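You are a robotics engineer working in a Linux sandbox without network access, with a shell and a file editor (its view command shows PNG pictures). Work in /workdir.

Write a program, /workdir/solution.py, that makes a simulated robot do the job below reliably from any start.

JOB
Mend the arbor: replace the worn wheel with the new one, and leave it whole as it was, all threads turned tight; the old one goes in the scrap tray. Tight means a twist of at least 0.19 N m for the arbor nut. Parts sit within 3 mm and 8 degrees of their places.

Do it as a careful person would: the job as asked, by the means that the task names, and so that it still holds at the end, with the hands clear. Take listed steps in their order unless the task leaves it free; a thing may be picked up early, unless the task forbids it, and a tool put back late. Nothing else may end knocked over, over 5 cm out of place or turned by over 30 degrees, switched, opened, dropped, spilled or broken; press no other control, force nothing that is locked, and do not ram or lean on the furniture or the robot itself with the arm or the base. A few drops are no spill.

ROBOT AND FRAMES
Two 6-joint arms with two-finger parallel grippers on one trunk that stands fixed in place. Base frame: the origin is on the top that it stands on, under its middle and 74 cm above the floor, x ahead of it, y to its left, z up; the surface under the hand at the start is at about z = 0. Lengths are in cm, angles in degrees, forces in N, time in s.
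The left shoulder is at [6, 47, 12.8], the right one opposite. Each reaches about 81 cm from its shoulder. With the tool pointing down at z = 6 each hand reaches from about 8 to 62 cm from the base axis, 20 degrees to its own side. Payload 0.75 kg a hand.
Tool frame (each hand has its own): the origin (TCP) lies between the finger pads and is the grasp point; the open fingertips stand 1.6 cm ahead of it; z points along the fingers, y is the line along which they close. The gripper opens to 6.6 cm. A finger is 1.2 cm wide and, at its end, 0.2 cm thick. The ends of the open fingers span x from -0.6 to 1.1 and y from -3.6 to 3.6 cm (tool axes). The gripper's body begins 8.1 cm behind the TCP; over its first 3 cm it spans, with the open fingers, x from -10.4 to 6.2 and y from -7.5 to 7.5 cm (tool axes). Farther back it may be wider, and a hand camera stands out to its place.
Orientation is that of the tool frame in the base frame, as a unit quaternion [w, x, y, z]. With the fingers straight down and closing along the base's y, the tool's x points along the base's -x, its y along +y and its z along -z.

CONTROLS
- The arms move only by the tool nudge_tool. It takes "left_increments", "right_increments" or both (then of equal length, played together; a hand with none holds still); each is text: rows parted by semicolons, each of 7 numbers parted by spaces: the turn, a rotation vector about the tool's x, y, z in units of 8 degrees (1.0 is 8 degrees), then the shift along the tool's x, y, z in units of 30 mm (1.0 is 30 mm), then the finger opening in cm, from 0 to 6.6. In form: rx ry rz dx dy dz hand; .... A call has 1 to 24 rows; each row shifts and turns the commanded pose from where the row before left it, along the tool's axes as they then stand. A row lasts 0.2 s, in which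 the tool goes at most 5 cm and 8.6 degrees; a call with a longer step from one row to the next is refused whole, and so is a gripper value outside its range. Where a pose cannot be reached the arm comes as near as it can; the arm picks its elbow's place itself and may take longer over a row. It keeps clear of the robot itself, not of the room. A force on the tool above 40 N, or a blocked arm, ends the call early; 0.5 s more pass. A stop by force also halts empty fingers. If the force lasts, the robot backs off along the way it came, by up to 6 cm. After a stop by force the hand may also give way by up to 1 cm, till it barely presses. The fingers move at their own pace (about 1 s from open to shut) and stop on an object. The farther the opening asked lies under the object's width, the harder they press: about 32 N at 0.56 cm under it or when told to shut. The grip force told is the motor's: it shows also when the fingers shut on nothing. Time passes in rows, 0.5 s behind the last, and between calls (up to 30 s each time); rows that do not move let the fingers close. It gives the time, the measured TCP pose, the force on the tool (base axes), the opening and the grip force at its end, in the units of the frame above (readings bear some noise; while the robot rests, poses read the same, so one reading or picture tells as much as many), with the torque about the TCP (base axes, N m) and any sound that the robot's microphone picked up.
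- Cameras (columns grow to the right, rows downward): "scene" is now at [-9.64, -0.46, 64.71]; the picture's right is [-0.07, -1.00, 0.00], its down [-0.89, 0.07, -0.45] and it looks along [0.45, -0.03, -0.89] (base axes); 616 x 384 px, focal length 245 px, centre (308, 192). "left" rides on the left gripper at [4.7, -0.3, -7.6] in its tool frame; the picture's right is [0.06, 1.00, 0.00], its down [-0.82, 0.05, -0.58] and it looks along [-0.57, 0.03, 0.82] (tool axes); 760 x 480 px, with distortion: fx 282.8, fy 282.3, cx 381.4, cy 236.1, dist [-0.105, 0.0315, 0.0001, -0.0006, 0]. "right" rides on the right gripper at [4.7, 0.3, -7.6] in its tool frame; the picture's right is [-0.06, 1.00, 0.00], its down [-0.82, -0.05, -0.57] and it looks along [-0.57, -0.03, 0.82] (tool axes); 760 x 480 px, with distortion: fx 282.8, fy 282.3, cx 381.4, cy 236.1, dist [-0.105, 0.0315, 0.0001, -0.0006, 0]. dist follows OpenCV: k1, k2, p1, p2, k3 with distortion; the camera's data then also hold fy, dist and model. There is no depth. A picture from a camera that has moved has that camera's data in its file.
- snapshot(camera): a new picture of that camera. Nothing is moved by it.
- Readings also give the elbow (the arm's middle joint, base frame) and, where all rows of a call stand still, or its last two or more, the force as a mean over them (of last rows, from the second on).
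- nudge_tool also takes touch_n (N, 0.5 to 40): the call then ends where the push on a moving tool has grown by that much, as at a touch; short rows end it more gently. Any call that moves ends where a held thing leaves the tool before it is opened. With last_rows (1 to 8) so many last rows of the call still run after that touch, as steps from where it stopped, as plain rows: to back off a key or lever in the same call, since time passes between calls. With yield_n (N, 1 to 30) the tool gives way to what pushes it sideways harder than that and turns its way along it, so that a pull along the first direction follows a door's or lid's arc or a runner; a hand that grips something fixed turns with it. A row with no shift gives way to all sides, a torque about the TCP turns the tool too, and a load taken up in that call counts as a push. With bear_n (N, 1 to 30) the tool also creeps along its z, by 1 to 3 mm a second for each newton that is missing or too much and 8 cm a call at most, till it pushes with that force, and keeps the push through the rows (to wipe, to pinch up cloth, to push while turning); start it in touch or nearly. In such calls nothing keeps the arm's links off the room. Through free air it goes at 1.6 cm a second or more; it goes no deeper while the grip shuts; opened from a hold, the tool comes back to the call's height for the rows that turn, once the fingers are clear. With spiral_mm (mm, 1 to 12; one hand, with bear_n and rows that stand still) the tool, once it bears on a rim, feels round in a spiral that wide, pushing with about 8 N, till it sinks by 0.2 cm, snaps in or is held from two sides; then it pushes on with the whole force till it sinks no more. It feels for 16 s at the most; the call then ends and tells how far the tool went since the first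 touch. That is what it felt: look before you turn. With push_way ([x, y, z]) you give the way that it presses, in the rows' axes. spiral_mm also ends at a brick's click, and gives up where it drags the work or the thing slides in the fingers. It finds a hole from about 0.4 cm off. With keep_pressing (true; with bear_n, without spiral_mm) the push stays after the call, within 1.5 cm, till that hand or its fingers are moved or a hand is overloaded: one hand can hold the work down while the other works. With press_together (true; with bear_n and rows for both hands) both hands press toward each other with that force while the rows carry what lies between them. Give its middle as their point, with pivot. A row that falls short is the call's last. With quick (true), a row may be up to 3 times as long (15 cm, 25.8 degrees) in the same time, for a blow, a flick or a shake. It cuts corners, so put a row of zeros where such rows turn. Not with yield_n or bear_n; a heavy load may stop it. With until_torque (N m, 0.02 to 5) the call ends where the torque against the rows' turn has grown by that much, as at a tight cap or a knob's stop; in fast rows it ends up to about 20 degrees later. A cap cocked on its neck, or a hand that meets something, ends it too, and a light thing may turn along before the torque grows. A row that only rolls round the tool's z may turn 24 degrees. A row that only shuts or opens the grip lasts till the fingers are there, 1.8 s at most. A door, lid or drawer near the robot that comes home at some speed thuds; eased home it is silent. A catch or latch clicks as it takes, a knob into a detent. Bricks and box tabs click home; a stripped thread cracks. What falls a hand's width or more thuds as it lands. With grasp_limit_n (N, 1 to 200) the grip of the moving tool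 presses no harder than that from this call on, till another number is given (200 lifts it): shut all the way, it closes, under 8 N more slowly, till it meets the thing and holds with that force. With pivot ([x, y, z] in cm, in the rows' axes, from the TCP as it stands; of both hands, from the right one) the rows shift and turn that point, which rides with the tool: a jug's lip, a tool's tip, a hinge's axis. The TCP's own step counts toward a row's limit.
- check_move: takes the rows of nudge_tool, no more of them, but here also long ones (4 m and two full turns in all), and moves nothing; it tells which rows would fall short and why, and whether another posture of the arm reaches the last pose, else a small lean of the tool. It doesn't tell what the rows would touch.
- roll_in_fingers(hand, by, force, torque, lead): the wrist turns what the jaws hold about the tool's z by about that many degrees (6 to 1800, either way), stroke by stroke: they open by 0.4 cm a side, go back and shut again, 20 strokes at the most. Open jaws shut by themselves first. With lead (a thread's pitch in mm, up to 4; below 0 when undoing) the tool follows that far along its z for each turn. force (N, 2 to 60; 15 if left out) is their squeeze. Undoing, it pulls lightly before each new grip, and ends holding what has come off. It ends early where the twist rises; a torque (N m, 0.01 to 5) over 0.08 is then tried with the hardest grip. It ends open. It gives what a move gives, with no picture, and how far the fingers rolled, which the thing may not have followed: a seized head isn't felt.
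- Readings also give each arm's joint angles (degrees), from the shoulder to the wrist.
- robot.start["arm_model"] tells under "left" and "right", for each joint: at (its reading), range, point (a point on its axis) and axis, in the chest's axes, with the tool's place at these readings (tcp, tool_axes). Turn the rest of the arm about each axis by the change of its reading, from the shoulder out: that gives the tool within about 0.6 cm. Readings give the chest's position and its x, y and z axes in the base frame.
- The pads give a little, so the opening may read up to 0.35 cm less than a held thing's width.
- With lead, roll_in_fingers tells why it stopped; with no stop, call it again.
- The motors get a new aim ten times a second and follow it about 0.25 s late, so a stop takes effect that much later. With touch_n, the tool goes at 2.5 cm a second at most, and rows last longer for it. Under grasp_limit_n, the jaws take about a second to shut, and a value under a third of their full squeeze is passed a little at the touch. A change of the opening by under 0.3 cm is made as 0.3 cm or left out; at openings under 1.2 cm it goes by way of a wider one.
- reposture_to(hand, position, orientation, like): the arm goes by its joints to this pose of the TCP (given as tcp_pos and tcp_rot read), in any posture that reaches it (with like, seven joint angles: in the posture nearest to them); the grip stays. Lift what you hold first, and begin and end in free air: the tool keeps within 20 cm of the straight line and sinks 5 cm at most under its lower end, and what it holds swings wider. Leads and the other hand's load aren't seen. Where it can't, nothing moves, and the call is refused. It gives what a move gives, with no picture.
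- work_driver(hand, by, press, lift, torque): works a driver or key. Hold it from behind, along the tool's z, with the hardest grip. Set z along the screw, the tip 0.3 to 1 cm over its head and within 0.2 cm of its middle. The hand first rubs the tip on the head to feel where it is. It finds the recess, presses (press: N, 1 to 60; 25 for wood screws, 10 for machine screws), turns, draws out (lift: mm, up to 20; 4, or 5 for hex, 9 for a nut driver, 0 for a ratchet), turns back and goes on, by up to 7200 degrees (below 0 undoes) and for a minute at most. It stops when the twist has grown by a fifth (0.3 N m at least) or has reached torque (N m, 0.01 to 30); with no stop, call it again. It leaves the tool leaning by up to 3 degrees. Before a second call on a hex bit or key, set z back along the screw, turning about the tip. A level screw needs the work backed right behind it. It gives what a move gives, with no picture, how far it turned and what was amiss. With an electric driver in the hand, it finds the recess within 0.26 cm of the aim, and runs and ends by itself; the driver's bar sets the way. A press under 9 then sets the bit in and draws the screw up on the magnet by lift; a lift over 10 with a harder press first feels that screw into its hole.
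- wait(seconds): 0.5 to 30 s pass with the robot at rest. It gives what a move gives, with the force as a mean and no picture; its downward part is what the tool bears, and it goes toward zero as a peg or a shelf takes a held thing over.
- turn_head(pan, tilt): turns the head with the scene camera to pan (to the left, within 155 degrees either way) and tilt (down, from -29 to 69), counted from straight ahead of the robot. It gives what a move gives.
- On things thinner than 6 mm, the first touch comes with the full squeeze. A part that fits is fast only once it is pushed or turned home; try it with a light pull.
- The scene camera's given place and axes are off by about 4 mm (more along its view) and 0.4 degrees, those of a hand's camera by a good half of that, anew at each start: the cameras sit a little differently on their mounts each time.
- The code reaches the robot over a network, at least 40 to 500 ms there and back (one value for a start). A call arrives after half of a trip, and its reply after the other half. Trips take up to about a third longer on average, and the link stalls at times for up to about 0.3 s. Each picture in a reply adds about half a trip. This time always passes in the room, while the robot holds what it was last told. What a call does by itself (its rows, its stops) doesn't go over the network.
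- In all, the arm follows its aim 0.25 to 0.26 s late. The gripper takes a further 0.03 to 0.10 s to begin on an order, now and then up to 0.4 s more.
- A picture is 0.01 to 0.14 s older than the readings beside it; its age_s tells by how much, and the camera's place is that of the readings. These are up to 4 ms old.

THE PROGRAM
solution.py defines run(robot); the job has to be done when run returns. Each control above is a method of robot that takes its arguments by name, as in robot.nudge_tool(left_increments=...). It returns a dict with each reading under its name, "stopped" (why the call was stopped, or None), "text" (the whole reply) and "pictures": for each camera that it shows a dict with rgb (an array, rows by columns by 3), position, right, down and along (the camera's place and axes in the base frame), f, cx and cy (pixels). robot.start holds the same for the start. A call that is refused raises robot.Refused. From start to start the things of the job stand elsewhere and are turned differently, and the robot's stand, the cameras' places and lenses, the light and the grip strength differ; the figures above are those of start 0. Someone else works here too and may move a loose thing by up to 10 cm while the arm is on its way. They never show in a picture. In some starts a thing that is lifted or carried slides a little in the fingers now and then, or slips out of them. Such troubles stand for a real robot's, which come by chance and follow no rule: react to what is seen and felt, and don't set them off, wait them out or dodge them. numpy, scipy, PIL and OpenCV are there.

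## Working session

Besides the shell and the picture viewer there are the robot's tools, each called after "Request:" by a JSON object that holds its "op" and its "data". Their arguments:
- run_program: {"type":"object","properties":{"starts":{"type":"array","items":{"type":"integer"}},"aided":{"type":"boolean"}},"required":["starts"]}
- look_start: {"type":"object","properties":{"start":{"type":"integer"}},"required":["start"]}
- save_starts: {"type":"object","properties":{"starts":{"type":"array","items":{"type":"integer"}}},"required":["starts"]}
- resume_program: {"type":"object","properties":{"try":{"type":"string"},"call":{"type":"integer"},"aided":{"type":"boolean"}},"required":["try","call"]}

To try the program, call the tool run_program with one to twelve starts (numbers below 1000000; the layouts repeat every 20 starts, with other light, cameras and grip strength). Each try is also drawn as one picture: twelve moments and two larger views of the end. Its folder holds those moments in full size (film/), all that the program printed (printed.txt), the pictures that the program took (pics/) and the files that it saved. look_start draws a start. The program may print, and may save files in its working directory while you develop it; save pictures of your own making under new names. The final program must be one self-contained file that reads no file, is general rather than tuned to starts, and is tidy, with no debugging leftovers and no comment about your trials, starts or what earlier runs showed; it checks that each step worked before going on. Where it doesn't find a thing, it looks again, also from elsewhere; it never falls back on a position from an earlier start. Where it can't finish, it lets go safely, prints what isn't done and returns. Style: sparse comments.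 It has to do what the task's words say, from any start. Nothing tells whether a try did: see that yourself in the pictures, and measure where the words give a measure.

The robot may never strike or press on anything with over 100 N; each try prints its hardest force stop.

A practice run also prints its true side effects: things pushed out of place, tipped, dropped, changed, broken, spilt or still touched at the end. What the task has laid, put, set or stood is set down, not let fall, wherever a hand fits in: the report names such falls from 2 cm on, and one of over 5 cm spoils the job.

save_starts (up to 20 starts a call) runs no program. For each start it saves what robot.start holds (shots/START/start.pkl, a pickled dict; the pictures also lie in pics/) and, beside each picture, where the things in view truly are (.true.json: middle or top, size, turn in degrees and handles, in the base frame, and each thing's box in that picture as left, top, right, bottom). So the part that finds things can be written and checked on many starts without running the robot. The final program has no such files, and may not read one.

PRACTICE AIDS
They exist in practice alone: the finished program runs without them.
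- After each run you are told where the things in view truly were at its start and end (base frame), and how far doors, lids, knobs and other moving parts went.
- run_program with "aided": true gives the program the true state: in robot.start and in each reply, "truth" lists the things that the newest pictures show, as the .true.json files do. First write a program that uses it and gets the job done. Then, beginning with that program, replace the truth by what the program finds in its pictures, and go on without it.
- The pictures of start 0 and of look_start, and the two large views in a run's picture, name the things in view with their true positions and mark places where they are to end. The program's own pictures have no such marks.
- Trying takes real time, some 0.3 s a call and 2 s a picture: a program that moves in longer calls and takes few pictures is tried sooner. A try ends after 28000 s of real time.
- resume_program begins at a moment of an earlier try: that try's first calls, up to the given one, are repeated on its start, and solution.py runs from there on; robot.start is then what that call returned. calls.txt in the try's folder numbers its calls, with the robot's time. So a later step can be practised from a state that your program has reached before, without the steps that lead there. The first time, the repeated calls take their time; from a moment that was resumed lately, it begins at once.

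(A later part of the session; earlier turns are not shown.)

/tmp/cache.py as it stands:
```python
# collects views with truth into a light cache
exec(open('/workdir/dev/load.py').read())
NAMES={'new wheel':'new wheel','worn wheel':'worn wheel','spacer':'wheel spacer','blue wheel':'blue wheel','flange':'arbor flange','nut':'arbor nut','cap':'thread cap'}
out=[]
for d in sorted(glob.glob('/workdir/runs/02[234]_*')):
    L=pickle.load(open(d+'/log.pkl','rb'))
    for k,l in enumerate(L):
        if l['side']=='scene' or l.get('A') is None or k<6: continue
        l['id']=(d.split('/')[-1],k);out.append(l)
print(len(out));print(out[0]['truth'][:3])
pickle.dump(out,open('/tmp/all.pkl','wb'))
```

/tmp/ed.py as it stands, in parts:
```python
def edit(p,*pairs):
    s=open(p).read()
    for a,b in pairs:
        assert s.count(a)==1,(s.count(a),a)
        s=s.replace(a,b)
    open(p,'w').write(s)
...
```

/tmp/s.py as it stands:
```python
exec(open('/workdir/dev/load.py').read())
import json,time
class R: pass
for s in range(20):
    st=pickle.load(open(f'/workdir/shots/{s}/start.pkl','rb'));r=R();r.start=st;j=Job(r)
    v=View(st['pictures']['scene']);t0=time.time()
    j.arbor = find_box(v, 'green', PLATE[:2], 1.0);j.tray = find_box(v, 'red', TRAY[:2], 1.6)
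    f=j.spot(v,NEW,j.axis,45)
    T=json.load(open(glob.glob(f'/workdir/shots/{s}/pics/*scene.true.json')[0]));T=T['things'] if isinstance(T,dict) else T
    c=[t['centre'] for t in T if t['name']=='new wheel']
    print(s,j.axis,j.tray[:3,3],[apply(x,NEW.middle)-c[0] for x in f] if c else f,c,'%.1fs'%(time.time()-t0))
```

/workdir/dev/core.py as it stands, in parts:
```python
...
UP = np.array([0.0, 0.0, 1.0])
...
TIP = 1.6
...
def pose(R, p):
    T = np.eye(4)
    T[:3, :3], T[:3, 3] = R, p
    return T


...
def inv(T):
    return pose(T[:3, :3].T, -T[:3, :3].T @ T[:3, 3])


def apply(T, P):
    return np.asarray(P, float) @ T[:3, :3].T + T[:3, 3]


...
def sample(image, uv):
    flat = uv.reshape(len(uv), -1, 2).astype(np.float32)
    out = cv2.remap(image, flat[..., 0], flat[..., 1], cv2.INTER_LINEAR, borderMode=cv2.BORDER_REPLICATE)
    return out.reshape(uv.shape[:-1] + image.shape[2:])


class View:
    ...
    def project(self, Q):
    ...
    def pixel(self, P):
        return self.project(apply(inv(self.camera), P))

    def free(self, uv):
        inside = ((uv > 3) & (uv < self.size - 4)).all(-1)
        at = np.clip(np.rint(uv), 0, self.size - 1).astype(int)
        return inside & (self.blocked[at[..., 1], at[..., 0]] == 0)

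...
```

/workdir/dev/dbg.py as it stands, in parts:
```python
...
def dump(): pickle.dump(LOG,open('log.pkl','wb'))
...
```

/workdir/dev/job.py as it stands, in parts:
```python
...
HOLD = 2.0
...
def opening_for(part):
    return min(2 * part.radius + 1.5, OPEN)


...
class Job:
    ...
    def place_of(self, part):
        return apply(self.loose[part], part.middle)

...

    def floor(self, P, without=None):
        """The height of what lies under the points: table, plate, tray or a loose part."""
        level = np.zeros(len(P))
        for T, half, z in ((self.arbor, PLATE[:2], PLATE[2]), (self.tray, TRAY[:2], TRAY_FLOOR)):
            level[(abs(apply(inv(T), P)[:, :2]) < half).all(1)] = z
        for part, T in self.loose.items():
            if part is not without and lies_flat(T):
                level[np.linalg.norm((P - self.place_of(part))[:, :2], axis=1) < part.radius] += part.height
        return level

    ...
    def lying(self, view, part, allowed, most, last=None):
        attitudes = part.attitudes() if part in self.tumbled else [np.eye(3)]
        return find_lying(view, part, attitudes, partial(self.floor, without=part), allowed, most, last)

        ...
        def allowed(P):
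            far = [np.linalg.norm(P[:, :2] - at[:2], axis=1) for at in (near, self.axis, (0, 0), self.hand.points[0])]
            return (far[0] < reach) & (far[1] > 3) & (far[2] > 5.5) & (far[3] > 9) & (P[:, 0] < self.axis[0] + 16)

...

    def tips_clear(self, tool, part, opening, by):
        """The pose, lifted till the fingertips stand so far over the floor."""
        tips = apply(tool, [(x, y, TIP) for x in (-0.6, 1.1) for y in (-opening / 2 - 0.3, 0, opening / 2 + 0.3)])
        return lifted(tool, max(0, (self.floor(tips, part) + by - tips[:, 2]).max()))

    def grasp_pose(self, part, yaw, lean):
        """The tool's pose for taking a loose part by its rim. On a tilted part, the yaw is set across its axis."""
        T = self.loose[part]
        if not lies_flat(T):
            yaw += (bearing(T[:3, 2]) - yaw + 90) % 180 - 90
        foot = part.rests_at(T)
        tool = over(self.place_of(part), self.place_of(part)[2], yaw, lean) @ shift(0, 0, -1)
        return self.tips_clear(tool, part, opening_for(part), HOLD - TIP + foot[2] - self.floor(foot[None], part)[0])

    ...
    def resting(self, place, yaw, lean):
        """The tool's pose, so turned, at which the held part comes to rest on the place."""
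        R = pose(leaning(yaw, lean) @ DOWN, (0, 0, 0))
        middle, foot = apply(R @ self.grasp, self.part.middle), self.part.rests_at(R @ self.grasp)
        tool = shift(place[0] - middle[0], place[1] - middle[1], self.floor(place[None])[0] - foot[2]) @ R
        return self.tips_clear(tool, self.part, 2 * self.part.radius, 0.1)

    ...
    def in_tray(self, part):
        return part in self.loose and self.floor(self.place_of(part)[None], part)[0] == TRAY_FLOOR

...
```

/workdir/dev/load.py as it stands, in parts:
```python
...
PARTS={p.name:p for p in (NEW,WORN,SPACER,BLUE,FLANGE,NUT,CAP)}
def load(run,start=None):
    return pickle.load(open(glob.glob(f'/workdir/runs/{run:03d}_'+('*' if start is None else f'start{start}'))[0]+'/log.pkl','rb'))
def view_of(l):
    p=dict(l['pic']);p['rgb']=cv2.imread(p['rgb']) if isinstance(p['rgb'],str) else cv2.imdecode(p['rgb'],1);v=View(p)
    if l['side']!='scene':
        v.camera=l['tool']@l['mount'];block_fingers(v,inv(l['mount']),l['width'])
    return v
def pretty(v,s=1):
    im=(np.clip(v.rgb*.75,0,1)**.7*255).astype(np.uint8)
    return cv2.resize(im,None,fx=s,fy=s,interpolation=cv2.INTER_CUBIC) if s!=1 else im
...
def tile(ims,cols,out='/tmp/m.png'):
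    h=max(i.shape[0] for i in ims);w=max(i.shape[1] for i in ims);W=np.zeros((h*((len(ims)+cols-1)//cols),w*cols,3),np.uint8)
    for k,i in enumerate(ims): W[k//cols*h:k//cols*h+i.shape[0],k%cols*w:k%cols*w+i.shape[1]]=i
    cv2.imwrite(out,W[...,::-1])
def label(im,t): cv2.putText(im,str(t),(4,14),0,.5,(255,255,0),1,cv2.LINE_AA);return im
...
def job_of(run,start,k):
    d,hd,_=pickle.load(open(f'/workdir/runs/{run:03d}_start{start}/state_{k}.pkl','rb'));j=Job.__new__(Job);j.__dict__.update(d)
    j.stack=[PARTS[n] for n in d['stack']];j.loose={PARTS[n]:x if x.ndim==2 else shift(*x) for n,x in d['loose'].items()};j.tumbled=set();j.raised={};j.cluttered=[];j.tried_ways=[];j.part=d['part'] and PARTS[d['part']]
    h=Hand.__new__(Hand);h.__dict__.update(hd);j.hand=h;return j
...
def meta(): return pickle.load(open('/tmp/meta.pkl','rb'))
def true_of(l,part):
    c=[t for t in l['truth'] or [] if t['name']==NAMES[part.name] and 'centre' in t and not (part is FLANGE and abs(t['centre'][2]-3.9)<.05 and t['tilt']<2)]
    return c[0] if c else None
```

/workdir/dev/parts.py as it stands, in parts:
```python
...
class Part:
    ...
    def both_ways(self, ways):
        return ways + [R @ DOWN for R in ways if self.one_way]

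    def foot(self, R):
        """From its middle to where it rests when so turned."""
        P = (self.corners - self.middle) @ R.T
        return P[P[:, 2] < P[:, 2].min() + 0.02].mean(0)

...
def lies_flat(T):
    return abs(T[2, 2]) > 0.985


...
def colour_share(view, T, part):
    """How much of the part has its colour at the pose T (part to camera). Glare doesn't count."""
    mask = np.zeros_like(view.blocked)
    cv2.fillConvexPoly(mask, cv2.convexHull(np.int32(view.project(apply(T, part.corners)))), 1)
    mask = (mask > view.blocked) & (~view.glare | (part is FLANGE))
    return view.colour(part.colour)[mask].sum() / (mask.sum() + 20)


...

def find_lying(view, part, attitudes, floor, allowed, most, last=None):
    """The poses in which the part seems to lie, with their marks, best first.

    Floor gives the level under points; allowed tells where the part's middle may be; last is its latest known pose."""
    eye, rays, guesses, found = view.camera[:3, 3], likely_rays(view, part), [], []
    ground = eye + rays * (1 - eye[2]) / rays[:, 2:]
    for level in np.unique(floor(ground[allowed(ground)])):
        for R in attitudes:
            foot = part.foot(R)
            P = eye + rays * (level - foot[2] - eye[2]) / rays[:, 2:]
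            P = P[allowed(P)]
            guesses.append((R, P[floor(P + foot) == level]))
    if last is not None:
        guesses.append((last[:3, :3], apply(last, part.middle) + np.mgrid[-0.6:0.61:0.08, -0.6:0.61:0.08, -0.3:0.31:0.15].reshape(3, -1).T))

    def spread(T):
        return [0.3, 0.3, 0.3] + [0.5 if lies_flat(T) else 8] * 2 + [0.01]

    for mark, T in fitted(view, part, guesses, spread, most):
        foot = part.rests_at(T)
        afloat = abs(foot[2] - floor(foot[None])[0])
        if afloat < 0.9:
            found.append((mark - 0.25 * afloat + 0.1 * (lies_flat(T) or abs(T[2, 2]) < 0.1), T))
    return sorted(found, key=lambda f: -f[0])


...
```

```bash
cd /workdir && cat dev/dbg.py dev/x_drop.py dev/x_full.py dev/load.py dev/ed.py dev/cache.py dev/build.sh; cat /tmp/v.py /tmp/f.sh /tmp/mv.py; ls; ls /tmp/*.py /tmp/*.pkl
```

```text
import pickle, os, sys, functools, re
np.set_printoptions(precision=2,suppress=True,linewidth=200)
LOG=[];TAG=[''];CALLS=[0];JOB=[None];NOW=[0.]
PARTS={p.name:p for p in (NEW,WORN,SPACER,BLUE,FLANGE,NUT,CAP)}
class Spy:
    def __init__(s,robot): s._r=robot;s.start=robot.start;s.Refused=robot.Refused;s.last=None
    def __getattr__(s,n):
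        f=getattr(s._r,n)
        def g(**k):
            r=f(**k);CALLS[0]+=1;s.last=r;NOW[0]=r.get('time',NOW[0])
            if n!='snapshot':
                keys=('time','left_','right_','chest','head','left joints','right joints','stops so far')
                x=' / '.join(x for x in r['text'].split('\n') if x and not x.startswith(keys))
                x=x.replace('the force on the tool changed by as much as was asked','touch').replace("; the commanded pose now lies on the row's line, as far along as the tool got",'')
                x=re.sub(r'stops so far: \d+, the hardest at \d+ N( / )?','',x)
                if x: print('      >> #%d'%CALLS[0],x[:260])
            elif k['camera']=='scene':
                pic=dict(r['pictures']['scene']);pic['rgb']=cv2.imencode('.jpg',pic['rgb'],[cv2.IMWRITE_JPEG_QUALITY,98])[1]
                LOG.append(dict(pic=pic,side='scene',truth=r.get('truth'),tag=TAG[0],call=CALLS[0]))
            return r
        return g
_look=Hand.look
def _dbg_look(self):
    v=_look(self);r=self.robot.last
    pic=dict(r['pictures'][self.side]); pic['rgb']=cv2.imencode('.png',pic['rgb'],[cv2.IMWRITE_PNG_COMPRESSION,1])[1]
    j=JOB[0]
    v.rec=dict(pic=pic,side=self.side,q=self.q.copy(),tool=self.tool,mount=self.mount,given_mount=self.given_mount,width=self.width,truth=r.get('truth'),tag=TAG[0],time=NOW[0],call=CALLS[0],force=self.force)
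    if j: v.rec.update(A=j.arbor,stack=[p.name for p in j.stack],part=j.part and j.part.name,grasp=j.grasp,loose={p.name:x for p,x in j.loose.items()})
    LOG.append(v.rec); self.truth=r.get('truth')
    return v
Hand.look=_dbg_look
_sighted=Hand.sighted
def _s(self,camera,learn):
    b=self.tool;_sighted(self,camera,learn);d=gap(self.tool,b);LOG[-1]['camera']=camera
    print('      sighted L%d'%(len(LOG)-1),d[:3],np.degrees(d[3:]))
Hand.sighted=_s
def show(h,t=''):
    T=h.tool;l=h.reply;j=JOB[0];o=j.axis if j and j.arbor is not None else 0
    print('    %s #%d t%.0f'%(t,CALLS[0],NOW[0]),apply(T,PAD)-o,'z',np.round(np.degrees(T[:2,2]),1),'yaw %.0f'%yaw_of(T),'F',h.force,'T',l[h.side+'_torque'],'w',h.width,'g',l[h.side+'_grip_force'])
def truth(h,*names):
    print('      truth',[(t['name'],t['centre'],t['yaw'],t['tilt']) for t in (getattr(h,'truth',0) or []) if 'centre' in t and any(n in t['name'] for n in names)])
def dump(): pickle.dump(LOG,open('log.pkl','wb'))
def _wrap(name):
    f=getattr(Job,name)
    def g(self,*a,**k):
        old=TAG[0];TAG[0]=name+' '+' '.join(x.name for x in a if isinstance(x,Part));t=TAG[0]
        try: r=f(self,*a,**k)
        except Trouble as e: print('  !!',t,e);show(self.hand);raise
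        finally: TAG[0]=old
        show(self.hand,t+(' -> %s'%(r,) if isinstance(r,(float,int,np.floating,np.bool_)) else ''));return r
    setattr(Job,name,g)
for _n in 'survey first_sight search approach pick fetch reach_down close_on draw_off set_down park scrap slide_on undo_nut nut_lifts do_up_nut press_cap turn_home slide_down recover put_on'.split():
    if hasattr(Job,_n): _wrap(_n)
def _pp(T,p,o=0): return '%s t%.0f/%.0f'%(apply(T,p.middle)-o,tilt_of(T[:3,2]),bearing(T[:3,2]))
def _after(owner,name,f):
    old=owner[name] if isinstance(owner,dict) else getattr(owner,name)
    def g(*a,**k):
        r=old(*a,**k);print('      %s L%d'%(name,len(LOG)-1),f(r,*a));return r
    if isinstance(owner,dict): owner[name]=g
    else: setattr(owner,name,g)
_after(globals(),'find_held',lambda r,v,p,e:'%s %s'%(p.name,r is not None and '%s slant %.1f'%(r[:3,3],slant_of(p,r))))
_after(globals(),'find_box',lambda r,v,c,*a:'%s %s'%(c,r is not None and '%s %.0f'%(r[:3,3],bearing(r[:3,0]))))
_after(globals(),'find_lying',lambda r,v,p,*a:p.name+' '+' | '.join('%.2f c%.2f %s'%(m,colour_share(v,inv(v.camera)@T,p),_pp(T,p,JOB[0].axis)) for m,T in r[:3]))
_after(Job,'height_on_shaft',lambda r,j,v,p:'%s %s'%(p.name,r and round(r-p.seat,2)))
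_after(Job,'best_grasp',lambda r,j,p:'%s %s'%(p.name,r and np.round(r)))
_after(Job,'free_place',lambda r,j,lean,yaws:'%s %s lean %.0f'%(r[0]-j.axis,r[1],lean))
_after(Job,'tray_place',lambda r,j:'%s %.0f lean %.0f'%(r[0]-j.tray[:3,3],r[1],r[2]))
_roll=Hand.roll
def _r(self,yaw,step=22,rest=0,**k):
    r=_roll(self,yaw,step,rest,**k)
    if rest: print('      twist %.0f %.2f'%(yaw_of(self.tool),self.reply['left_torque'][2]))
    return r
Hand.roll=_r
def save_job(j,name):
    d=dict(j.__dict__);d.pop('robot');h=d.pop('hand')
    d['stack']=[p.name for p in j.stack];d['loose']={p.name:x for p,x in j.loose.items()};d['raised']={p.name:x for p,x in j.raised.items()};d['part']=j.part and j.part.name;d['tumbled']=[p.name for p in j.tumbled]
    pickle.dump((d,{k:v for k,v in h.__dict__.items() if k not in('robot','reply')},CALLS[0]),open('state_%s.pkl'%name,'wb'));print('STATE',name,CALLS[0])
def load_job(path,robot):
    d,hd,CALLS[0]=pickle.load(open(path,'rb'));j=Job.__new__(Job);j.__dict__.update(d);j.robot=robot
    j.stack=[PARTS[n] for n in d['stack']];j.loose={PARTS[n]:x if x.ndim==2 else shift(*x) for n,x in d['loose'].items()};j.tumbled={PARTS[n] for n in d.get('tumbled',[])};j.raised={PARTS[n]:x for n,x in d.get('raised',{}).items()};j.cluttered=d.get('cluttered',[]);j.tried_ways=[];j.part=d['part'] and PARTS[d['part']]
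    h=Hand.__new__(Hand);h.__dict__.update(hd);h.snapped=False;h.robot=robot;j.hand=h;h.take(robot.wait(seconds=.5));JOB[0]=j
    return j

_run=run;_steps=Job.steps;_init=Job.__init__
def _i(self,robot): _init(self,robot);JOB[0]=self
def _st(self):
    def one(k,name,f):
        print('STEP',k,name);f();save_job(self,str(k))
    return [(name,partial(one,k,name,f)) for k,(name,f) in enumerate(_steps(self))]
Job.__init__=_i;Job.steps=_st
def run(robot):
    out=sys.stdout;sys.stdout=open('debug.txt','w',buffering=1)
    try: _run(Spy(robot))
    finally: dump();sys.stdout.close();sys.stdout=out
    print(' | '.join(l.strip()[:100] for l in open('debug.txt') if 'trying again' in l or l.startswith(('Stopped','The hand'))),'t',NOW[0])

import random
ARM=[False];DONE=set();_send=Hand.send;_travel=Job.travel;_run2=run
def _sd(self,rows,**o):
    if ARM[0] and len(rows)>4:
        ARM[0]=False;k=random.randint(2,len(rows)-2);rows=[np.array(r) for r in rows[:k+2]]
        self.opening=min(self.width+1.5,OPEN)
        for r in rows[k-1:]: r[6]=self.opening
        _send(self,rows,**o);self.slack=np.zeros(6);self.width=0
        print('DROP',JOB[0].part.name);show(self);raise Miss('dropped the %s'%JOB[0].part.name)
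    return _send(self,rows,**o)
def _tr(self,target):
    key=(self.part,NEW in self.stack)
    if self.part and key not in DONE:
        DONE.add(key);ARM[0]=random.random()<PDROP.get(self.part,0)
    try: return _travel(self,target)
    finally: ARM[0]=False
PDROP={CAP:.7,NUT:.7,FLANGE:.4,SPACER:.4,BLUE:.2,WORN:.4,NEW:.3}
Hand.send=_sd;Job.travel=_tr
def run(robot):
    random.seed(str(robot.start['left_tcp_pos']));_run2(robot)

_run=run;_steps=Job.steps;_init=Job.__init__
def _i(self,robot): _init(self,robot);JOB[0]=self
def _st(self):
    def one(k,name,f):
        print('STEP',k,name);f();save_job(self,str(k))
    return [(name,partial(one,k,name,f)) for k,(name,f) in enumerate(_steps(self))]
Job.__init__=_i;Job.steps=_st
def run(robot):
    out=sys.stdout;sys.stdout=open('debug.txt','w',buffering=1)
    try: _run(Spy(robot))
    finally: dump();sys.stdout.close();sys.stdout=out
    print(' | '.join(l.strip()[:100] for l in open('debug.txt') if 'trying again' in l or l.startswith(('Stopped','The hand'))),'t',NOW[0])
import sys,pickle,glob;sys.path.insert(0,'/workdir/dev')
for _f in ('core','find','parts','job'): exec(open('/workdir/dev/%s.py'%_f).read())
np.set_printoptions(precision=2,suppress=True,linewidth=200)
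PARTS={p.name:p for p in (NEW,WORN,SPACER,BLUE,FLANGE,NUT,CAP)}
def load(run,start=None):
    return pickle.load(open(glob.glob(f'/workdir/runs/{run:03d}_'+('*' if start is None else f'start{start}'))[0]+'/log.pkl','rb'))
def view_of(l):
    p=dict(l['pic']);p['rgb']=cv2.imread(p['rgb']) if isinstance(p['rgb'],str) else cv2.imdecode(p['rgb'],1);v=View(p)
    if l['side']!='scene':
        v.camera=l['tool']@l['mount'];block_fingers(v,inv(l['mount']),l['width'])
    return v
def pretty(v,s=1):
    im=(np.clip(v.rgb*.75,0,1)**.7*255).astype(np.uint8)
    return cv2.resize(im,None,fx=s,fy=s,interpolation=cv2.INTER_CUBIC) if s!=1 else im
def dots(im,uv,s=1,c=(255,0,0)):
    for a in uv: cv2.circle(im,tuple(int(x) for x in (a+.5)*s),1,c,-1)
def tile(ims,cols,out='/tmp/m.png'):
    h=max(i.shape[0] for i in ims);w=max(i.shape[1] for i in ims);W=np.zeros((h*((len(ims)+cols-1)//cols),w*cols,3),np.uint8)
    for k,i in enumerate(ims): W[k//cols*h:k//cols*h+i.shape[0],k%cols*w:k%cols*w+i.shape[1]]=i
    cv2.imwrite(out,W[...,::-1])
def label(im,t): cv2.putText(im,str(t),(4,14),0,.5,(255,255,0),1,cv2.LINE_AA);return im
def tr(l,*names): return [(t['name'],t['centre'],t.get('tilt')) for t in (l.get('truth') or []) if 'centre' in t and any(n in t['name'] for n in names)]
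def job_of(run,start,k):
    d,hd,_=pickle.load(open(f'/workdir/runs/{run:03d}_start{start}/state_{k}.pkl','rb'));j=Job.__new__(Job);j.__dict__.update(d)
    j.stack=[PARTS[n] for n in d['stack']];j.loose={PARTS[n]:x if x.ndim==2 else shift(*x) for n,x in d['loose'].items()};j.tumbled=set();j.raised={};j.cluttered=[];j.tried_ways=[];j.part=d['part'] and PARTS[d['part']]
    h=Hand.__new__(Hand);h.__dict__.update(hd);j.hand=h;return j
def job_at(run,start,l):
    j=job_of(run,start,0);j.stack=[PARTS[n] for n in l['stack']];j.loose={PARTS[n]:x if x.ndim==2 else shift(*x) for n,x in l['loose'].items()}
    j.part=l['part'] and PARTS[l['part']];j.grasp=l['grasp'];j.hand.q=l['q'];j.hand.width=l['width'];return j

NAMES={'new wheel':'new wheel','worn wheel':'worn wheel','spacer':'wheel spacer','blue wheel':'blue wheel','flange':'arbor flange','nut':'arbor nut','cap':'thread cap'}
def meta(): return pickle.load(open('/tmp/meta.pkl','rb'))
def true_of(l,part):
    c=[t for t in l['truth'] or [] if t['name']==NAMES[part.name] and 'centre' in t and not (part is FLANGE and abs(t['centre'][2]-3.9)<.05 and t['tilt']<2)]
    return c[0] if c else None
def edit(p,*pairs):
    s=open(p).read()
    for a,b in pairs:
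        assert s.count(a)==1,(s.count(a),a)
        s=s.replace(a,b)
    open(p,'w').write(s)
def between(p,a,b,new):
    s=open(p).read();i=s.index(a);k=s.index(b,i) if b else len(s);open(p,'w').write(s[:i]+new+s[k:])
# python3 dev/cache.py 'glob' : adds the views of those runs to /tmp/meta.pkl (pictures in /tmp/pics)
exec(open('/workdir/dev/load.py').read())
import os
out=pickle.load(open('/tmp/meta.pkl','rb')) if os.path.exists('/tmp/meta.pkl') else {}
for d in sorted(glob.glob('/workdir/runs/%s_*'%sys.argv[1])):
    L=pickle.load(open(d+'/log.pkl','rb'));a,b=d.split('/')[-1].split('_start')
    for k,l in enumerate(L):
        if l['side']=='scene' or l.get('A') is None or k<6: continue
        l['id']=(int(a),int(b),k);f='/tmp/pics/%d_%d_%d.png'%l['id'];l['pic']['rgb'].tofile(f);l['pic']['rgb']=f;out[l['id']]=l
print(len(out));pickle.dump(out,open('/tmp/meta.pkl','wb'))
cd /workdir; cat dev/core.py dev/find.py dev/parts.py dev/job.py dev/dbg.py dev/x.py > solution.py; python3 -m py_compile solution.py
exec(open('/workdir/dev/load.py').read())
import sys
L=load(int(sys.argv[1]),int(sys.argv[2]));names=sys.argv[3].split(',');idx=[int(a) for a in sys.argv[4:]]
ims=[label(pretty(view_of(L[i]))[:330,130:630].copy(),i) for i in idx]
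A=next(l['A'] for l in L[::-1] if 'A' in l)[:3,3]
for i in idx: print(i,L[i]['tag'],[(n,(np.array(c)-A).round(1).tolist(),t) for n,c,t in tr(L[i],*names)])
tile(ims,3)
# run start from to
awk "/STEP $3 /,/STEP $4 /" runs/0$1_start$2/debug.txt | grep -v "!! pick\|!! fetch\|!! park\|!! put_on\|sighted\|^     #\|twist \|recover \|search \|fetch \|park " | sed -e 's/ F \[.*\] w / w /' -e 's/\(| [^|]*\)| .*/\1/' | cut -c1-170
exec(open('/workdir/dev/load.py').read())
import os,sys
for d in sorted(glob.glob('/workdir/runs/%s_*'%sys.argv[1])):
    L=pickle.load(open(d+'/log.pkl','rb'));A=next(l['A'] for l in L[::-1] if 'A' in l)[:3,3]
    last={};out=[]
    for k,l in enumerate(L):
        for t in (l.get('truth') or []):
            c=t.get('centre') or t.get('middle') or t.get('top')
            if c is None: continue
            c=np.array(c)-A;n=t['name']+str(t.get('size',''))[:6]
            if n in last:
                k0,c0=last[n];dd=np.linalg.norm(c-c0)
                cur=' '.join(x.get('tag','')+' '+str(x.get('part')) for x in L[k0:k+1])
                mine=t['name'].split()[-1] if 'wheel' not in t['name'].split()[-1] else t['name']
                if (dd>0.25 and ('leaflet' in n or 'tray' in n and 'centre' in t and abs(c[2]-c0[2])<.5)) or dd>1 and c[2]<3 and c0[2]<3 and 'tray' not in n and mine not in cur: out.append('L%d-%d %s: %s %s->%s'%(k0,k,l.get('tag'),t['name'],c0[:2].round(1),c[:2].round(1)))
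            last[n]=k,c
    print(os.path.basename(d),len(L),*out,sep='\n   ')
__pycache__
dev
dev_v1
pics
runs
shots
solution.py
start0
/tmp/D.pkl
/tmp/a.py
/tmp/an.py
/tmp/b.py
/tmp/cache.py
/tmp/e.py
/tmp/ed.py
/tmp/feat.py
/tmp/feat0.pkl
/tmp/feat1.pkl
/tmp/h.py
/tmp/meta.pkl
/tmp/mv.py
/tmp/r.py
/tmp/res.pkl
/tmp/s.py
/tmp/v.py
```

```bash
cd /workdir && cat /tmp/feat.py; cat /tmp/an.py; ls runs | tail -30; df -h /workdir | tail -1
```

```text
exec(open('/workdir/dev/ds.py').read())
cv2.setNumThreads(1)
which=int(sys.argv[1]);out=[]
allc=list(cases([(19,3),(20,3),(21,3),(18,13)]))+list(cases([(18,3),(18,7)]))[::2]
for n,(key,l,things) in enumerate(allc):
    if n%2!=which: continue
    for part,c,tilt in things:
        if l['part']==part.name: continue
        if not (tilt>5 or part.name in l['tag'] or n%3==0): continue
        v,floor=prep(l);eye=v.camera[:3,3]
        for o,oc,ot in things:
            if o is not part and l['part']!=o.name:
                Q=apply(inv(v.camera),oc+(Drum(None,o.radius+.4,-o.height/2-(ot>5)*o.radius*.7,o.height/2+(ot>5)*o.radius*.7).corners()))
                if Q[:,2].min()>2: v.block(Q,3)
        A=l['A'];vis=bool(v.free(v.pixel(c[None]))[0])
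        def allowed(P): return (np.linalg.norm(P-eye,axis=1)<36)&(P[:,0]<A[0,3]+16)&(np.linalg.norm(P[:,:2],axis=1)>6)&(np.linalg.norm(P[:,:2]-(6,47),axis=1)>11)&(P[:,0]>-10)
        t0=time.time()
        R=list(lying_poses(v,part,part.attitudes(),floor,allowed,14))
        rows=[]
        for m,T,mean,af in R:
            gain=m+0.25*af-0.08*(abs(T[2,2])>.99)
            rows.append(dict(gain=gain,mean=mean,af=af,col=colour_share(v,inv(v.camera)@T,part),err=np.linalg.norm(apply(T,part.height/2*UP)-c),T=T,tilt=tilt_of(T[:3,2]),d=np.linalg.norm(T[:3,3]-eye)))
        out.append(dict(key=key,part=part.name,c=c,tilt=tilt,vis=vis,d=np.linalg.norm(c-eye),rows=rows,t=time.time()-t0))
        pickle.dump(out,open('/tmp/feat%d.pkl'%which,'wb'))
print('done',len(out))
import pickle,numpy as np
np.set_printoptions(precision=2,suppress=True,linewidth=200)
D=sum([pickle.load(open('/tmp/feat%d.pkl'%k,'rb')) for k in (0,1)],[])
print(len(D))
def ok(r,d):
    t=r['tilt'];tt=d['tilt']
    if d['part'] not in('nut','cap'): t=min(t,180-t);tt=min(tt,180-tt)
    return r['err']<1.2 and abs(t-tt)<20
for name in ('cap','nut','flange','spacer','blue wheel','worn wheel','new wheel'):
    good=[];near=[];bad=[];miss=0;n=0
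    for d in D:
        if d['part']!=name: continue
        g=[r for r in d['rows'] if ok(r,d)]
        if d['vis'] and d['d']<34:
            n+=1;miss+=not g
        if g: good.append(max(g,key=lambda r:r['gain']))
        near+=[r for r in d['rows'] if not ok(r,d) and r['err']<2.5];bad+=[r for r in d['rows'] if r['err']>=2.5]
    print(name,'visible',n,'missed',miss,'t max',max([d['t'] for d in D if d['part']==name],default=0))
    for t,L in (('good',good),('near',near),('bad',bad)):
        if L: print('  ',t,len(L),*['%s %s'%(k,np.percentile([r[k] for r in L],[0,10,50,90,100])) for k in('gain','mean','af','col')])
full={'cap':.89,'nut':.99,'flange':.99,'spacer':.83,'blue wheel':.46,'worn wheel':.3,'new wheel':.4}
def cls(r): 
    t=r['tilt'];return 0 if min(t,180-t)<8 else 1 if abs(t-90)<10 else 2
def ev(w,show=False):
    right=wrong=0;B=[];G=[]
    for d in D:
        rows=[r for r in d['rows'] if r['col']/full[d['part']]>0.6]
        if not rows: continue
        m=[r['gain']+w[0]*r['mean']-w[1]*r['af']+w[2]*min(r['col']/full[d['part']],1.05)+(w[3],w[4],0)[cls(r)] for r in rows]
        b=rows[int(np.argmax(m))]
        if any(ok(r,d) for r in rows):
            if ok(b,d): right+=1;G.append((max(m),d['part']))
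            else:
                wrong+=1
                if show: print('wrong',d['key'],d['part'],d['tilt'],'d%.0f'%d['d'],*['[%.2f g%.2f m%.2f a%.2f c%.2f e%.1f t%.0f]'%(x,r['gain'],r['mean'],r['af'],r['col'],r['err'],r['tilt']) for x,r in sorted(zip(m,rows),key=lambda a:-a[0]) if r is b or ok(r,d)][:2])
        elif b['err']>2.5: B.append((round(max(m),2),d['part'],d['key'],round(b['gain'],2),round(b['mean'],2),round(b['tilt'])))
        elif show: print('only near',d['key'],d['part'],d['tilt'],d['vis'],'d%.0f'%d['d'],'%.2f e%.1f t%.0f'%(max(m),b['err'],b['tilt']))
    if show: print(sorted((round(a,2),b) for a,b in G)[:15]);print(sorted(B,reverse=True)[:15])
    return right,wrong
for w in ((0,.25,0,.08,0),(1,.25,0,.08,0),(1,.25,.5,.15,.1),(2,.25,.5,.15,.1),(1,.25,1,.2,.2),(1,.5,.5,.2,.15),(1,0,.5,.2,.15)): print(w,ev(w))
ev((1,.25,.5,.15,.1),True)
018_start9
019_start3
020_start3
021_start3
022_start1
022_start13
022_start2
022_start4
022_start7
022_start9
023_start20
023_start23
023_start24
023_start25
023_start26
023_start28
023_start30
023_start31
023_start32
023_start34
023_start35
023_start36
024_start40
024_start41
024_start42
024_start44
024_start47
024_start49
024_start50
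024_start53
/dev/vda        252G  5.7G   76G   7% /
```

```bash
cd /workdir && cp -r dev dev_v2 && cat > /tmp/e1.py <<'EOF'
exec(open('dev/ed.py').read())
edit('dev/job.py',
('''    def floor(self, P, without=None):
        """The height of what lies under the points: table, plate, tray or a loose part."""''',
'''    def floor(self, P):
        """The height of what lies under the points: table, plate or tray."""'''),
('''        for part, T in self.loose.items():
            if part is not without and lies_flat(T):
                level[np.linalg.norm((P - self.place_of(part))[:, :2], axis=1) < part.radius] += part.height
''',''),
('''        return find_lying(view, part, attitudes, partial(self.floor, without=part), allowed, most, last)''',
'''        tops = [self.place_of(p) + p.height / 2 * UP for p, T in self.loose.items()
                if part in self.tumbled and p is not part and lies_flat(T)]
        return find_lying(view, part, attitudes, self.floor, tops, allowed, most, last)'''),
('def tips_clear(self, tool, part, opening, by):','def tips_clear(self, tool, opening, by):'),
('(self.floor(tips, part) + by','(self.floor(tips) + by'),
('self.tips_clear(tool, part, opening_for(part), HOLD - TIP + foot[2] - self.floor(foot[None], part)[0])','self.tips_clear(tool, opening_for(part), HOLD - TIP + foot[2] - self.floor(foot[None])[0])'),
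('self.tips_clear(tool, self.part, 2 * self.part.radius, 0.1)','self.tips_clear(tool, 2 * self.part.radius, 0.1)'),
('self.floor(self.place_of(part)[None], part)[0]','self.floor(self.place_of(part)[None])[0]'),
)
edit('dev/parts.py',
('def find_lying(view, part, attitudes, floor, allowed, most, last=None):','def find_lying(view, part, attitudes, floor, tops, allowed, most, last=None):'),
('''    Floor gives the level under points; allowed tells where the part's middle may be; last is its latest known pose."""''',
'''    Floor gives the level under points; tops are the middles of other faces that it may lie on; allowed tells where
    the part's middle may be; last is its latest known pose."""'''),
('''    if last is not None:
        guesses.append((last''','''    for top in tops:
        for R in part.both_ways([np.eye(3)]):
            P = eye + rays * (top[2] - part.foot(R)[2] - eye[2]) / rays[:, 2:]
            guesses.append((R, P[allowed(P) & (np.linalg.norm((P - top)[:, :2], axis=1) < 2)]))
    if last is not None:
        guesses.append((last'''),
('''        afloat = abs(foot[2] - floor(foot[None])[0])
''','''        levels = [floor(foot[None])[0]] + [top[2] for top in tops if np.linalg.norm((top - foot)[:2]) < 2.5]
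        afloat = abs(foot[2] - levels).min()
'''),
)
EOF
python3 /tmp/e1.py
cat > /tmp/st.py <<'EOF'
exec(open('/workdir/dev/load.py').read())
import time,random
cv2.setNumThreads(1)
which=int(sys.argv[1]);M=meta();keys=sorted(M);random.seed(1);random.shuffle(keys);out=[];J={}
def feats(v,T,part):
    mask=np.zeros_like(v.blocked);cv2.fillConvexPoly(mask,cv2.convexHull(np.int32(v.project(apply(inv(v.camera)@T,part.corners)))),1)
    m=mask>v.blocked
    px=cv2.GaussianBlur(v.rgb,(0,0),.9)[m]
    return dict(col=colour_share(v,inv(v.camera)@T,part),br=np.percentile(px.mean(1),[10,25,50,75,90]) if len(px) else np.zeros(5),rgb=px.mean(0) if len(px) else np.zeros(3),n=len(px),glare=v.glare[m].mean() if len(px) else 0)
t00=time.time()
for n,key in enumerate(keys):
    if n%2!=which: continue
    if time.time()-t00>520: break
    l=M[key]
    if l['part']: continue
    if key[:2] not in J: J[key[:2]]=job_of(key[0],key[1],0)
    j=J[key[:2]];j.loose={};v=view_of(l);eye=v.camera[:3,3]
    things=[(p,true_of(l,p)) for p in PARTS.values()];things=[(p,np.array(t['centre']),t['tilt']) for p,t in things if t and t['centre'][2]<4.3 and np.linalg.norm(np.array(t['centre'])[:2]-l['A'][:2,3])>3]
    things=[t for t in things if v.free(v.pixel(t[1][None]))[0] and np.linalg.norm(t[1]-eye)<36]
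    random.shuffle(things)
    for p,c,tilt in things[:3]:
        for q in [p]+random.sample([x for x in PARTS.values() if x is not p],2):
            j.tumbled={q} if (q is not p or min(tilt,180-tilt)>3 or tilt>90) else set()
            R=j.lying(v,q,lambda P:np.linalg.norm((P-c)[:,:2],axis=1)<2.5+(p.radius-1)*(q is not p),6)
            out.append(dict(key=key,true=p.name,sought=q.name,tilt=tilt,d=np.linalg.norm(c-eye),rows=[dict(mark=m,T=T,err=np.linalg.norm(apply(T,q.middle)-c),own=min([np.linalg.norm(apply(T,q.middle)-cc) for pp,cc,_ in things if pp is q],default=99),**feats(v,T,q)) for m,T in R if m>.75]))
pickle.dump(out,open('/tmp/st%d.pkl'%which,'wb'));print(n,len(out))
EOF
export OMP_NUM_THREADS=1 OPENBLAS_NUM_THREADS=1; python3 /tmp/st.py 0 & python3 /tmp/st.py 1; wait
```

```text
282 699
397 840
```

```bash
cd /workdir && cat > /tmp/st2.py <<'EOF'
import pickle,numpy as np
np.set_printoptions(precision=2,suppress=True,linewidth=200)
D=sum([pickle.load(open('/tmp/st%d.pkl'%k,'rb')) for k in (0,1)],[])
thr={'flange':.8,'nut':.8,'cap':.25,'spacer':.25}
for name in ('cap','nut','flange','spacer','blue wheel','worn wheel','new wheel'):
    G=[d['rows'][0] for d in D if d['sought']==name==d['true'] and d['rows'] and d['rows'][0]['err']<1.5]
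    n=sum(d['sought']==name==d['true'] for d in D)
    P=lambda L,f:np.percentile([f(r) for r in L],[0,5,50,95,100])
    print(name,n,len(G),'mark',P(G,lambda r:r['mark']),'col',P(G,lambda r:r['col']),'b25',P(G,lambda r:r['br'][1]),'b50',P(G,lambda r:r['br'][2]),'b75',P(G,lambda r:r['br'][3]))
    for t in ('cap','nut','flange','spacer','blue wheel','worn wheel','new wheel'):
        if t==name: continue
        B=[max([r for r in d['rows'] if r['own']>2.5 and r['mark']>.9 and r['col']>thr.get(name,.15)],key=lambda r:r['mark'],default=None) for d in D if d['sought']==name and d['true']==t]
        n=len(B);B=[b for b in B if b]
        if B: print('     on',t,len(B),'/',n,'mark',P(B,lambda r:r['mark'])[::2],'col',P(B,lambda r:r['col'])[::2],'b25',P(B,lambda r:r['br'][1])[::2],'b50',P(B,lambda r:r['br'][2])[::2],'b75',P(B,lambda r:r['br'][3])[::2])
EOF
python3 /tmp/st2.py
```

```text
cap 178 178 mark [0.9  1.37 1.88 1.96 2.33] col [0.7  0.82 0.9  0.96 0.98] b25 [0.26 0.32 0.52 0.67 0.82] b50 [0.37 0.49 0.74 0.87 1.02] b75 [0.42 0.69 0.85 0.99 1.18]
     on worn wheel 3 / 7 mark [1.05 1.2  1.52] col [0.25 0.27 0.27] b25 [0.18 0.26 0.49] b50 [0.51 0.8  0.88] b75 [0.62 0.89 1.  ]
nut 111 110 mark [0.8  1.1  1.7  1.91 2.08] col [0.17 0.85 0.99 1.   1.  ] b25 [0.11 0.12 0.19 0.41 0.67] b50 [0.13 0.15 0.2  0.59 0.93] b75 [0.17 0.18 0.23 0.66 1.02]
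     on flange 6 / 15 mark [0.94 1.24 1.61] col [0.88 0.91 0.99] b25 [0.3  0.49 0.59] b50 [0.38 0.55 0.62] b75 [0.52 0.65 0.69]
flange 42 40 mark [0.85 1.05 1.49 2.06 2.11] col [0.87 0.98 1.   1.   1.  ] b25 [0.29 0.3  0.6  0.82 0.89] b50 [0.36 0.41 0.68 1.52 1.56] b75 [0.5  0.54 0.77 1.54 1.58]
     on cap 1 / 60 mark [1.34 1.34 1.34] col [0.99 0.99 0.99] b25 [0.22 0.22 0.22] b50 [0.27 0.27 0.27] b75 [0.3 0.3 0.3]
     on nut 39 / 41 mark [0.92 1.67 1.89] col [0.9  0.99 1.  ] b25 [0.11 0.19 0.45] b50 [0.13 0.21 0.6 ] b75 [0.17 0.27 0.66]
spacer 19 19 mark [0.94 1.4  1.98 2.16 2.28] col [0.66 0.75 0.83 0.94 0.96] b25 [0.22 0.23 0.36 0.53 0.63] b50 [0.33 0.34 0.49 0.88 0.93] b75 [0.37 0.42 0.6  1.08 1.24]
     on cap 1 / 63 mark [1. 1. 1.] col [0.28 0.28 0.28] b25 [0.75 0.75 0.75] b50 [0.93 0.93 0.93] b75 [0.98 0.98 0.98]
     on worn wheel 5 / 11 mark [0.99 1.25 1.41] col [0.25 0.28 0.37] b25 [0.37 0.55 0.59] b50 [0.5  0.8  0.82] b75 [0.54 0.85 0.87]
blue wheel 37 34 mark [0.89 1.58 2.48 2.59 2.61] col [0.37 0.43 0.49 0.61 0.66] b25 [0.31 0.33 0.55 0.64 0.66] b50 [0.4  0.5  0.71 0.8  0.88] b75 [0.58 0.73 1.17 1.35 1.38]
worn wheel 34 33 mark [1.13 1.27 2.42 2.5  2.53] col [0.16 0.22 0.3  0.38 0.4 ] b25 [0.1  0.11 0.27 0.38 0.43] b50 [0.31 0.39 0.52 0.66 0.69] b75 [0.37 0.51 0.73 0.96 0.97]
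new wheel 92 88 mark [1.16 1.57 2.41 2.54 2.56] col [0.29 0.4  0.51 0.78 0.83] b25 [0.27 0.4  0.71 0.87 0.95] b50 [0.63 0.7  0.88 0.96 1.01] b75 [0.8  0.87 1.16 1.34 1.44]
     on worn wheel 3 / 10 mark [1.02 2.47 2.47] col [0.16 0.18 0.22] b25 [0.33 0.34 0.34] b50 [0.43 0.52 0.57] b75 [0.52 0.72 0.79]
```

```bash
cd /workdir && sed -e "s/for p,c,tilt in things\[:3\]:/for p,c,tilt in [t for t in things if t[0] in (NUT,FLANGE)]:/" -e "s/for q in \[p\]+random.sample.*/for q in (NUT,FLANGE):/" -e "s#/tmp/st%d#/tmp/su%d#" -e "s/j.tumbled={q} if .*/j.tumbled={q} if min(tilt,180-tilt)>3 or tilt>90 else set()/" /tmp/st.py > /tmp/su.py; export OMP_NUM_THREADS=1 OPENBLAS_NUM_THREADS=1; python3 /tmp/su.py 0 & python3 /tmp/su.py 1; wait
cat > /tmp/su2.py <<'EOF'
import pickle,numpy as np,cv2
np.set_printoptions(precision=2,suppress=True,linewidth=200)
D=sum([pickle.load(open('/tmp/su%d.pkl'%k,'rb')) for k in (0,1)],[])
im=np.full((700,1000,3),255,np.uint8)
rows=[]
for a,b in zip(D[::2],D[1::2]):
    f=lambda d:max([r for r in d['rows'] if r['err']<1.5],key=lambda r:r['mark'],default=None)
    n,fl=f(a),f(b)
    if not(n or fl): continue
    dm=(n['mark'] if n else .75)-(fl['mark'] if fl else .75);r=n or fl
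    rows.append((a['true'],dm,r['br'],a['key'],a['tilt'],a['d'],r['glare']))
    cv2.circle(im,(int(500+dm*400),int(690-r['br'][2]*420)),3,(0,0,255) if a['true']=='nut' else (255,0,0),-1 if min(a['tilt'],180-a['tilt'])<5 else 1)
for x in np.arange(-1,1.1,.25): cv2.line(im,(int(500+x*400),0),(int(500+x*400),700),(200,200,200));cv2.putText(im,'%.2f'%x,(int(500+x*400),12),0,.4,(0,0,0))
for y in np.arange(0,1.6,.2): cv2.line(im,(0,int(690-y*420)),(1000,int(690-y*420)),(200,200,200));cv2.putText(im,'%.1f'%y,(0,int(690-y*420)),0,.4,(0,0,0))
cv2.imwrite('/tmp/m.png',im);pickle.dump(rows,open('/tmp/rows.pkl','wb'));print(len(rows))
EOF
python3 /tmp/su2.py
```

```text
1825 858
1825 858
838
```

View /tmp/m.png

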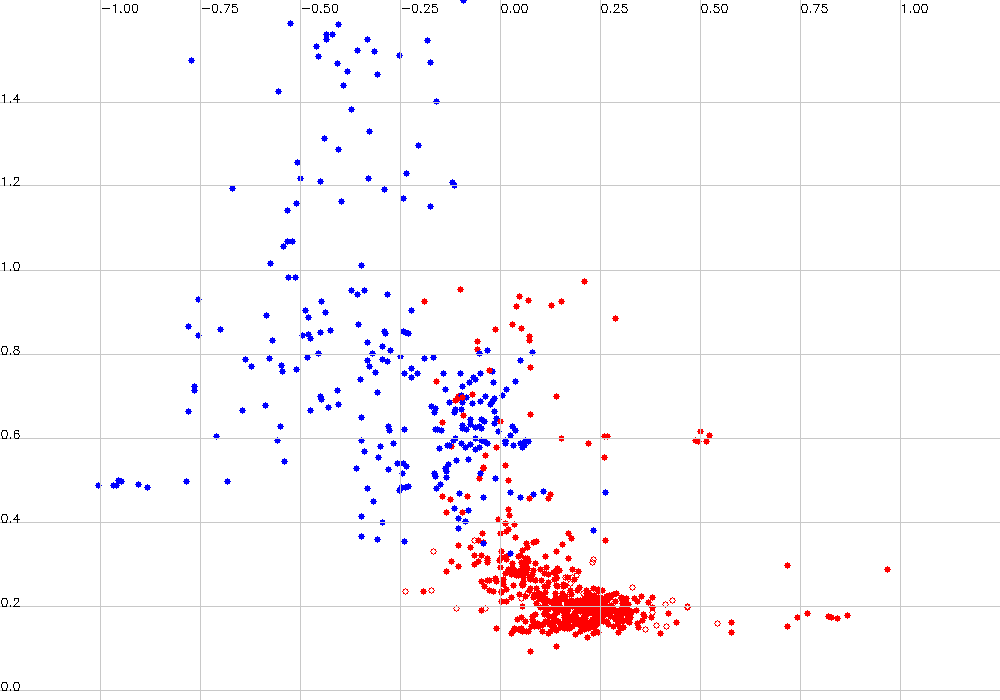

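```bash
cd /workdir && cat > /tmp/su3.py <<'EOF'
exec(open('/workdir/dev/load.py').read())
import random
random.seed(0)
rows=pickle.load(open('/tmp/rows.pkl','rb'));M=meta()
for t in ('nut','flange'):
    R=[r for r in rows if r[0]==t and (t=='flange' or r[2][2]>.33)]
    print(t,len(R),'b10',np.percentile([r[2][0] for r in R],[0,5,25,50,75,95,100]))
ims=[]
for t,sel in (('nut',lambda r:r[2][2]>.36),('flange',lambda r:r[1]>-.1)):
    R=[r for r in rows if r[0]==t and sel(r)];random.shuffle(R)
    for r in R[:16]:
        l=M[r[3]];v=view_of(l);c=np.array(true_of(l,PARTS[t])['centre']);u=v.pixel(c[None])[0];s=2.6*283/np.linalg.norm(c-v.camera[:3,3])
        im=cv2.resize(cv2.getRectSubPix(pretty(v),(int(2*s),int(2*s)),tuple(map(float,u))),(150,150),interpolation=cv2.INTER_CUBIC)
        ims.append(label(im,'%s %.2f %.2f %.0f'%(t[0],r[1],r[2][2],r[5])))
tile(ims,8)
EOF
python3 /tmp/su3.py
```

```text
nut 79 b10 [0.1  0.12 0.16 0.21 0.26 0.33 0.35]
flange 261 b10 [0.16 0.26 0.44 0.52 0.57 0.63 0.76]
```

View /tmp/m.png

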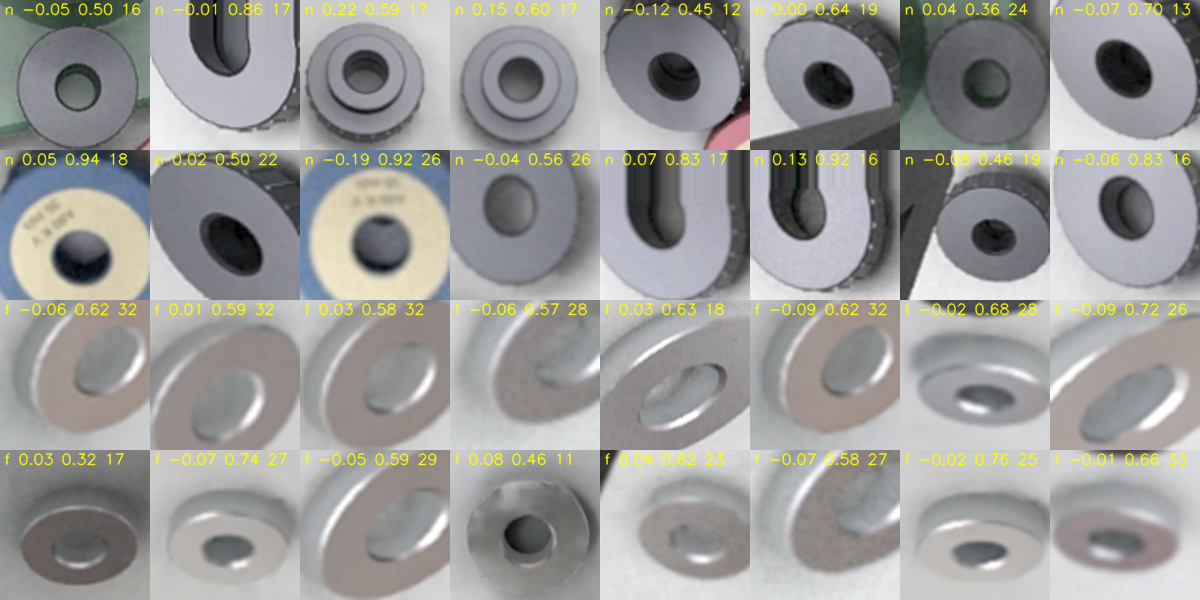

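```bash
cd /workdir && cat > /tmp/su2.py <<'EOF'
import pickle,numpy as np,cv2
D=sum([pickle.load(open('/tmp/su%d.pkl'%k,'rb')) for k in (0,1)],[])
im=np.full((700,1000,3),255,np.uint8)
for a,b in zip(D[::2],D[1::2]):
    f=lambda d:max([r for r in d['rows'] if r['err']<1.5],key=lambda r:r['mark'],default=None)
    n,fl=f(a),f(b)
    if not(n or fl): continue
    r=n or fl;c=r['rgb'];h=(c[2]-c[0])/(c.sum()+.1)
    cv2.circle(im,(int(500+h*5000),int(690-r['br'][0]*840)),3,(0,0,255) if a['true']=='nut' else (255,0,0),-1 if min(a['tilt'],180-a['tilt'])<5 else 1)
for x in np.arange(-.1,.11,.02): cv2.line(im,(int(500+x*5000),0),(int(500+x*5000),700),(200,200,200));cv2.putText(im,'%.2f'%x,(int(500+x*5000),12),0,.4,(0,0,0))
for y in np.arange(0,.8,.1): cv2.line(im,(0,int(690-y*840)),(1000,int(690-y*840)),(200,200,200));cv2.putText(im,'%.1f'%y,(0,int(690-y*840)),0,.4,(0,0,0))
cv2.imwrite('/tmp/m.png',im)
EOF
python3 /tmp/su2.py
```

```text
(no output)
```

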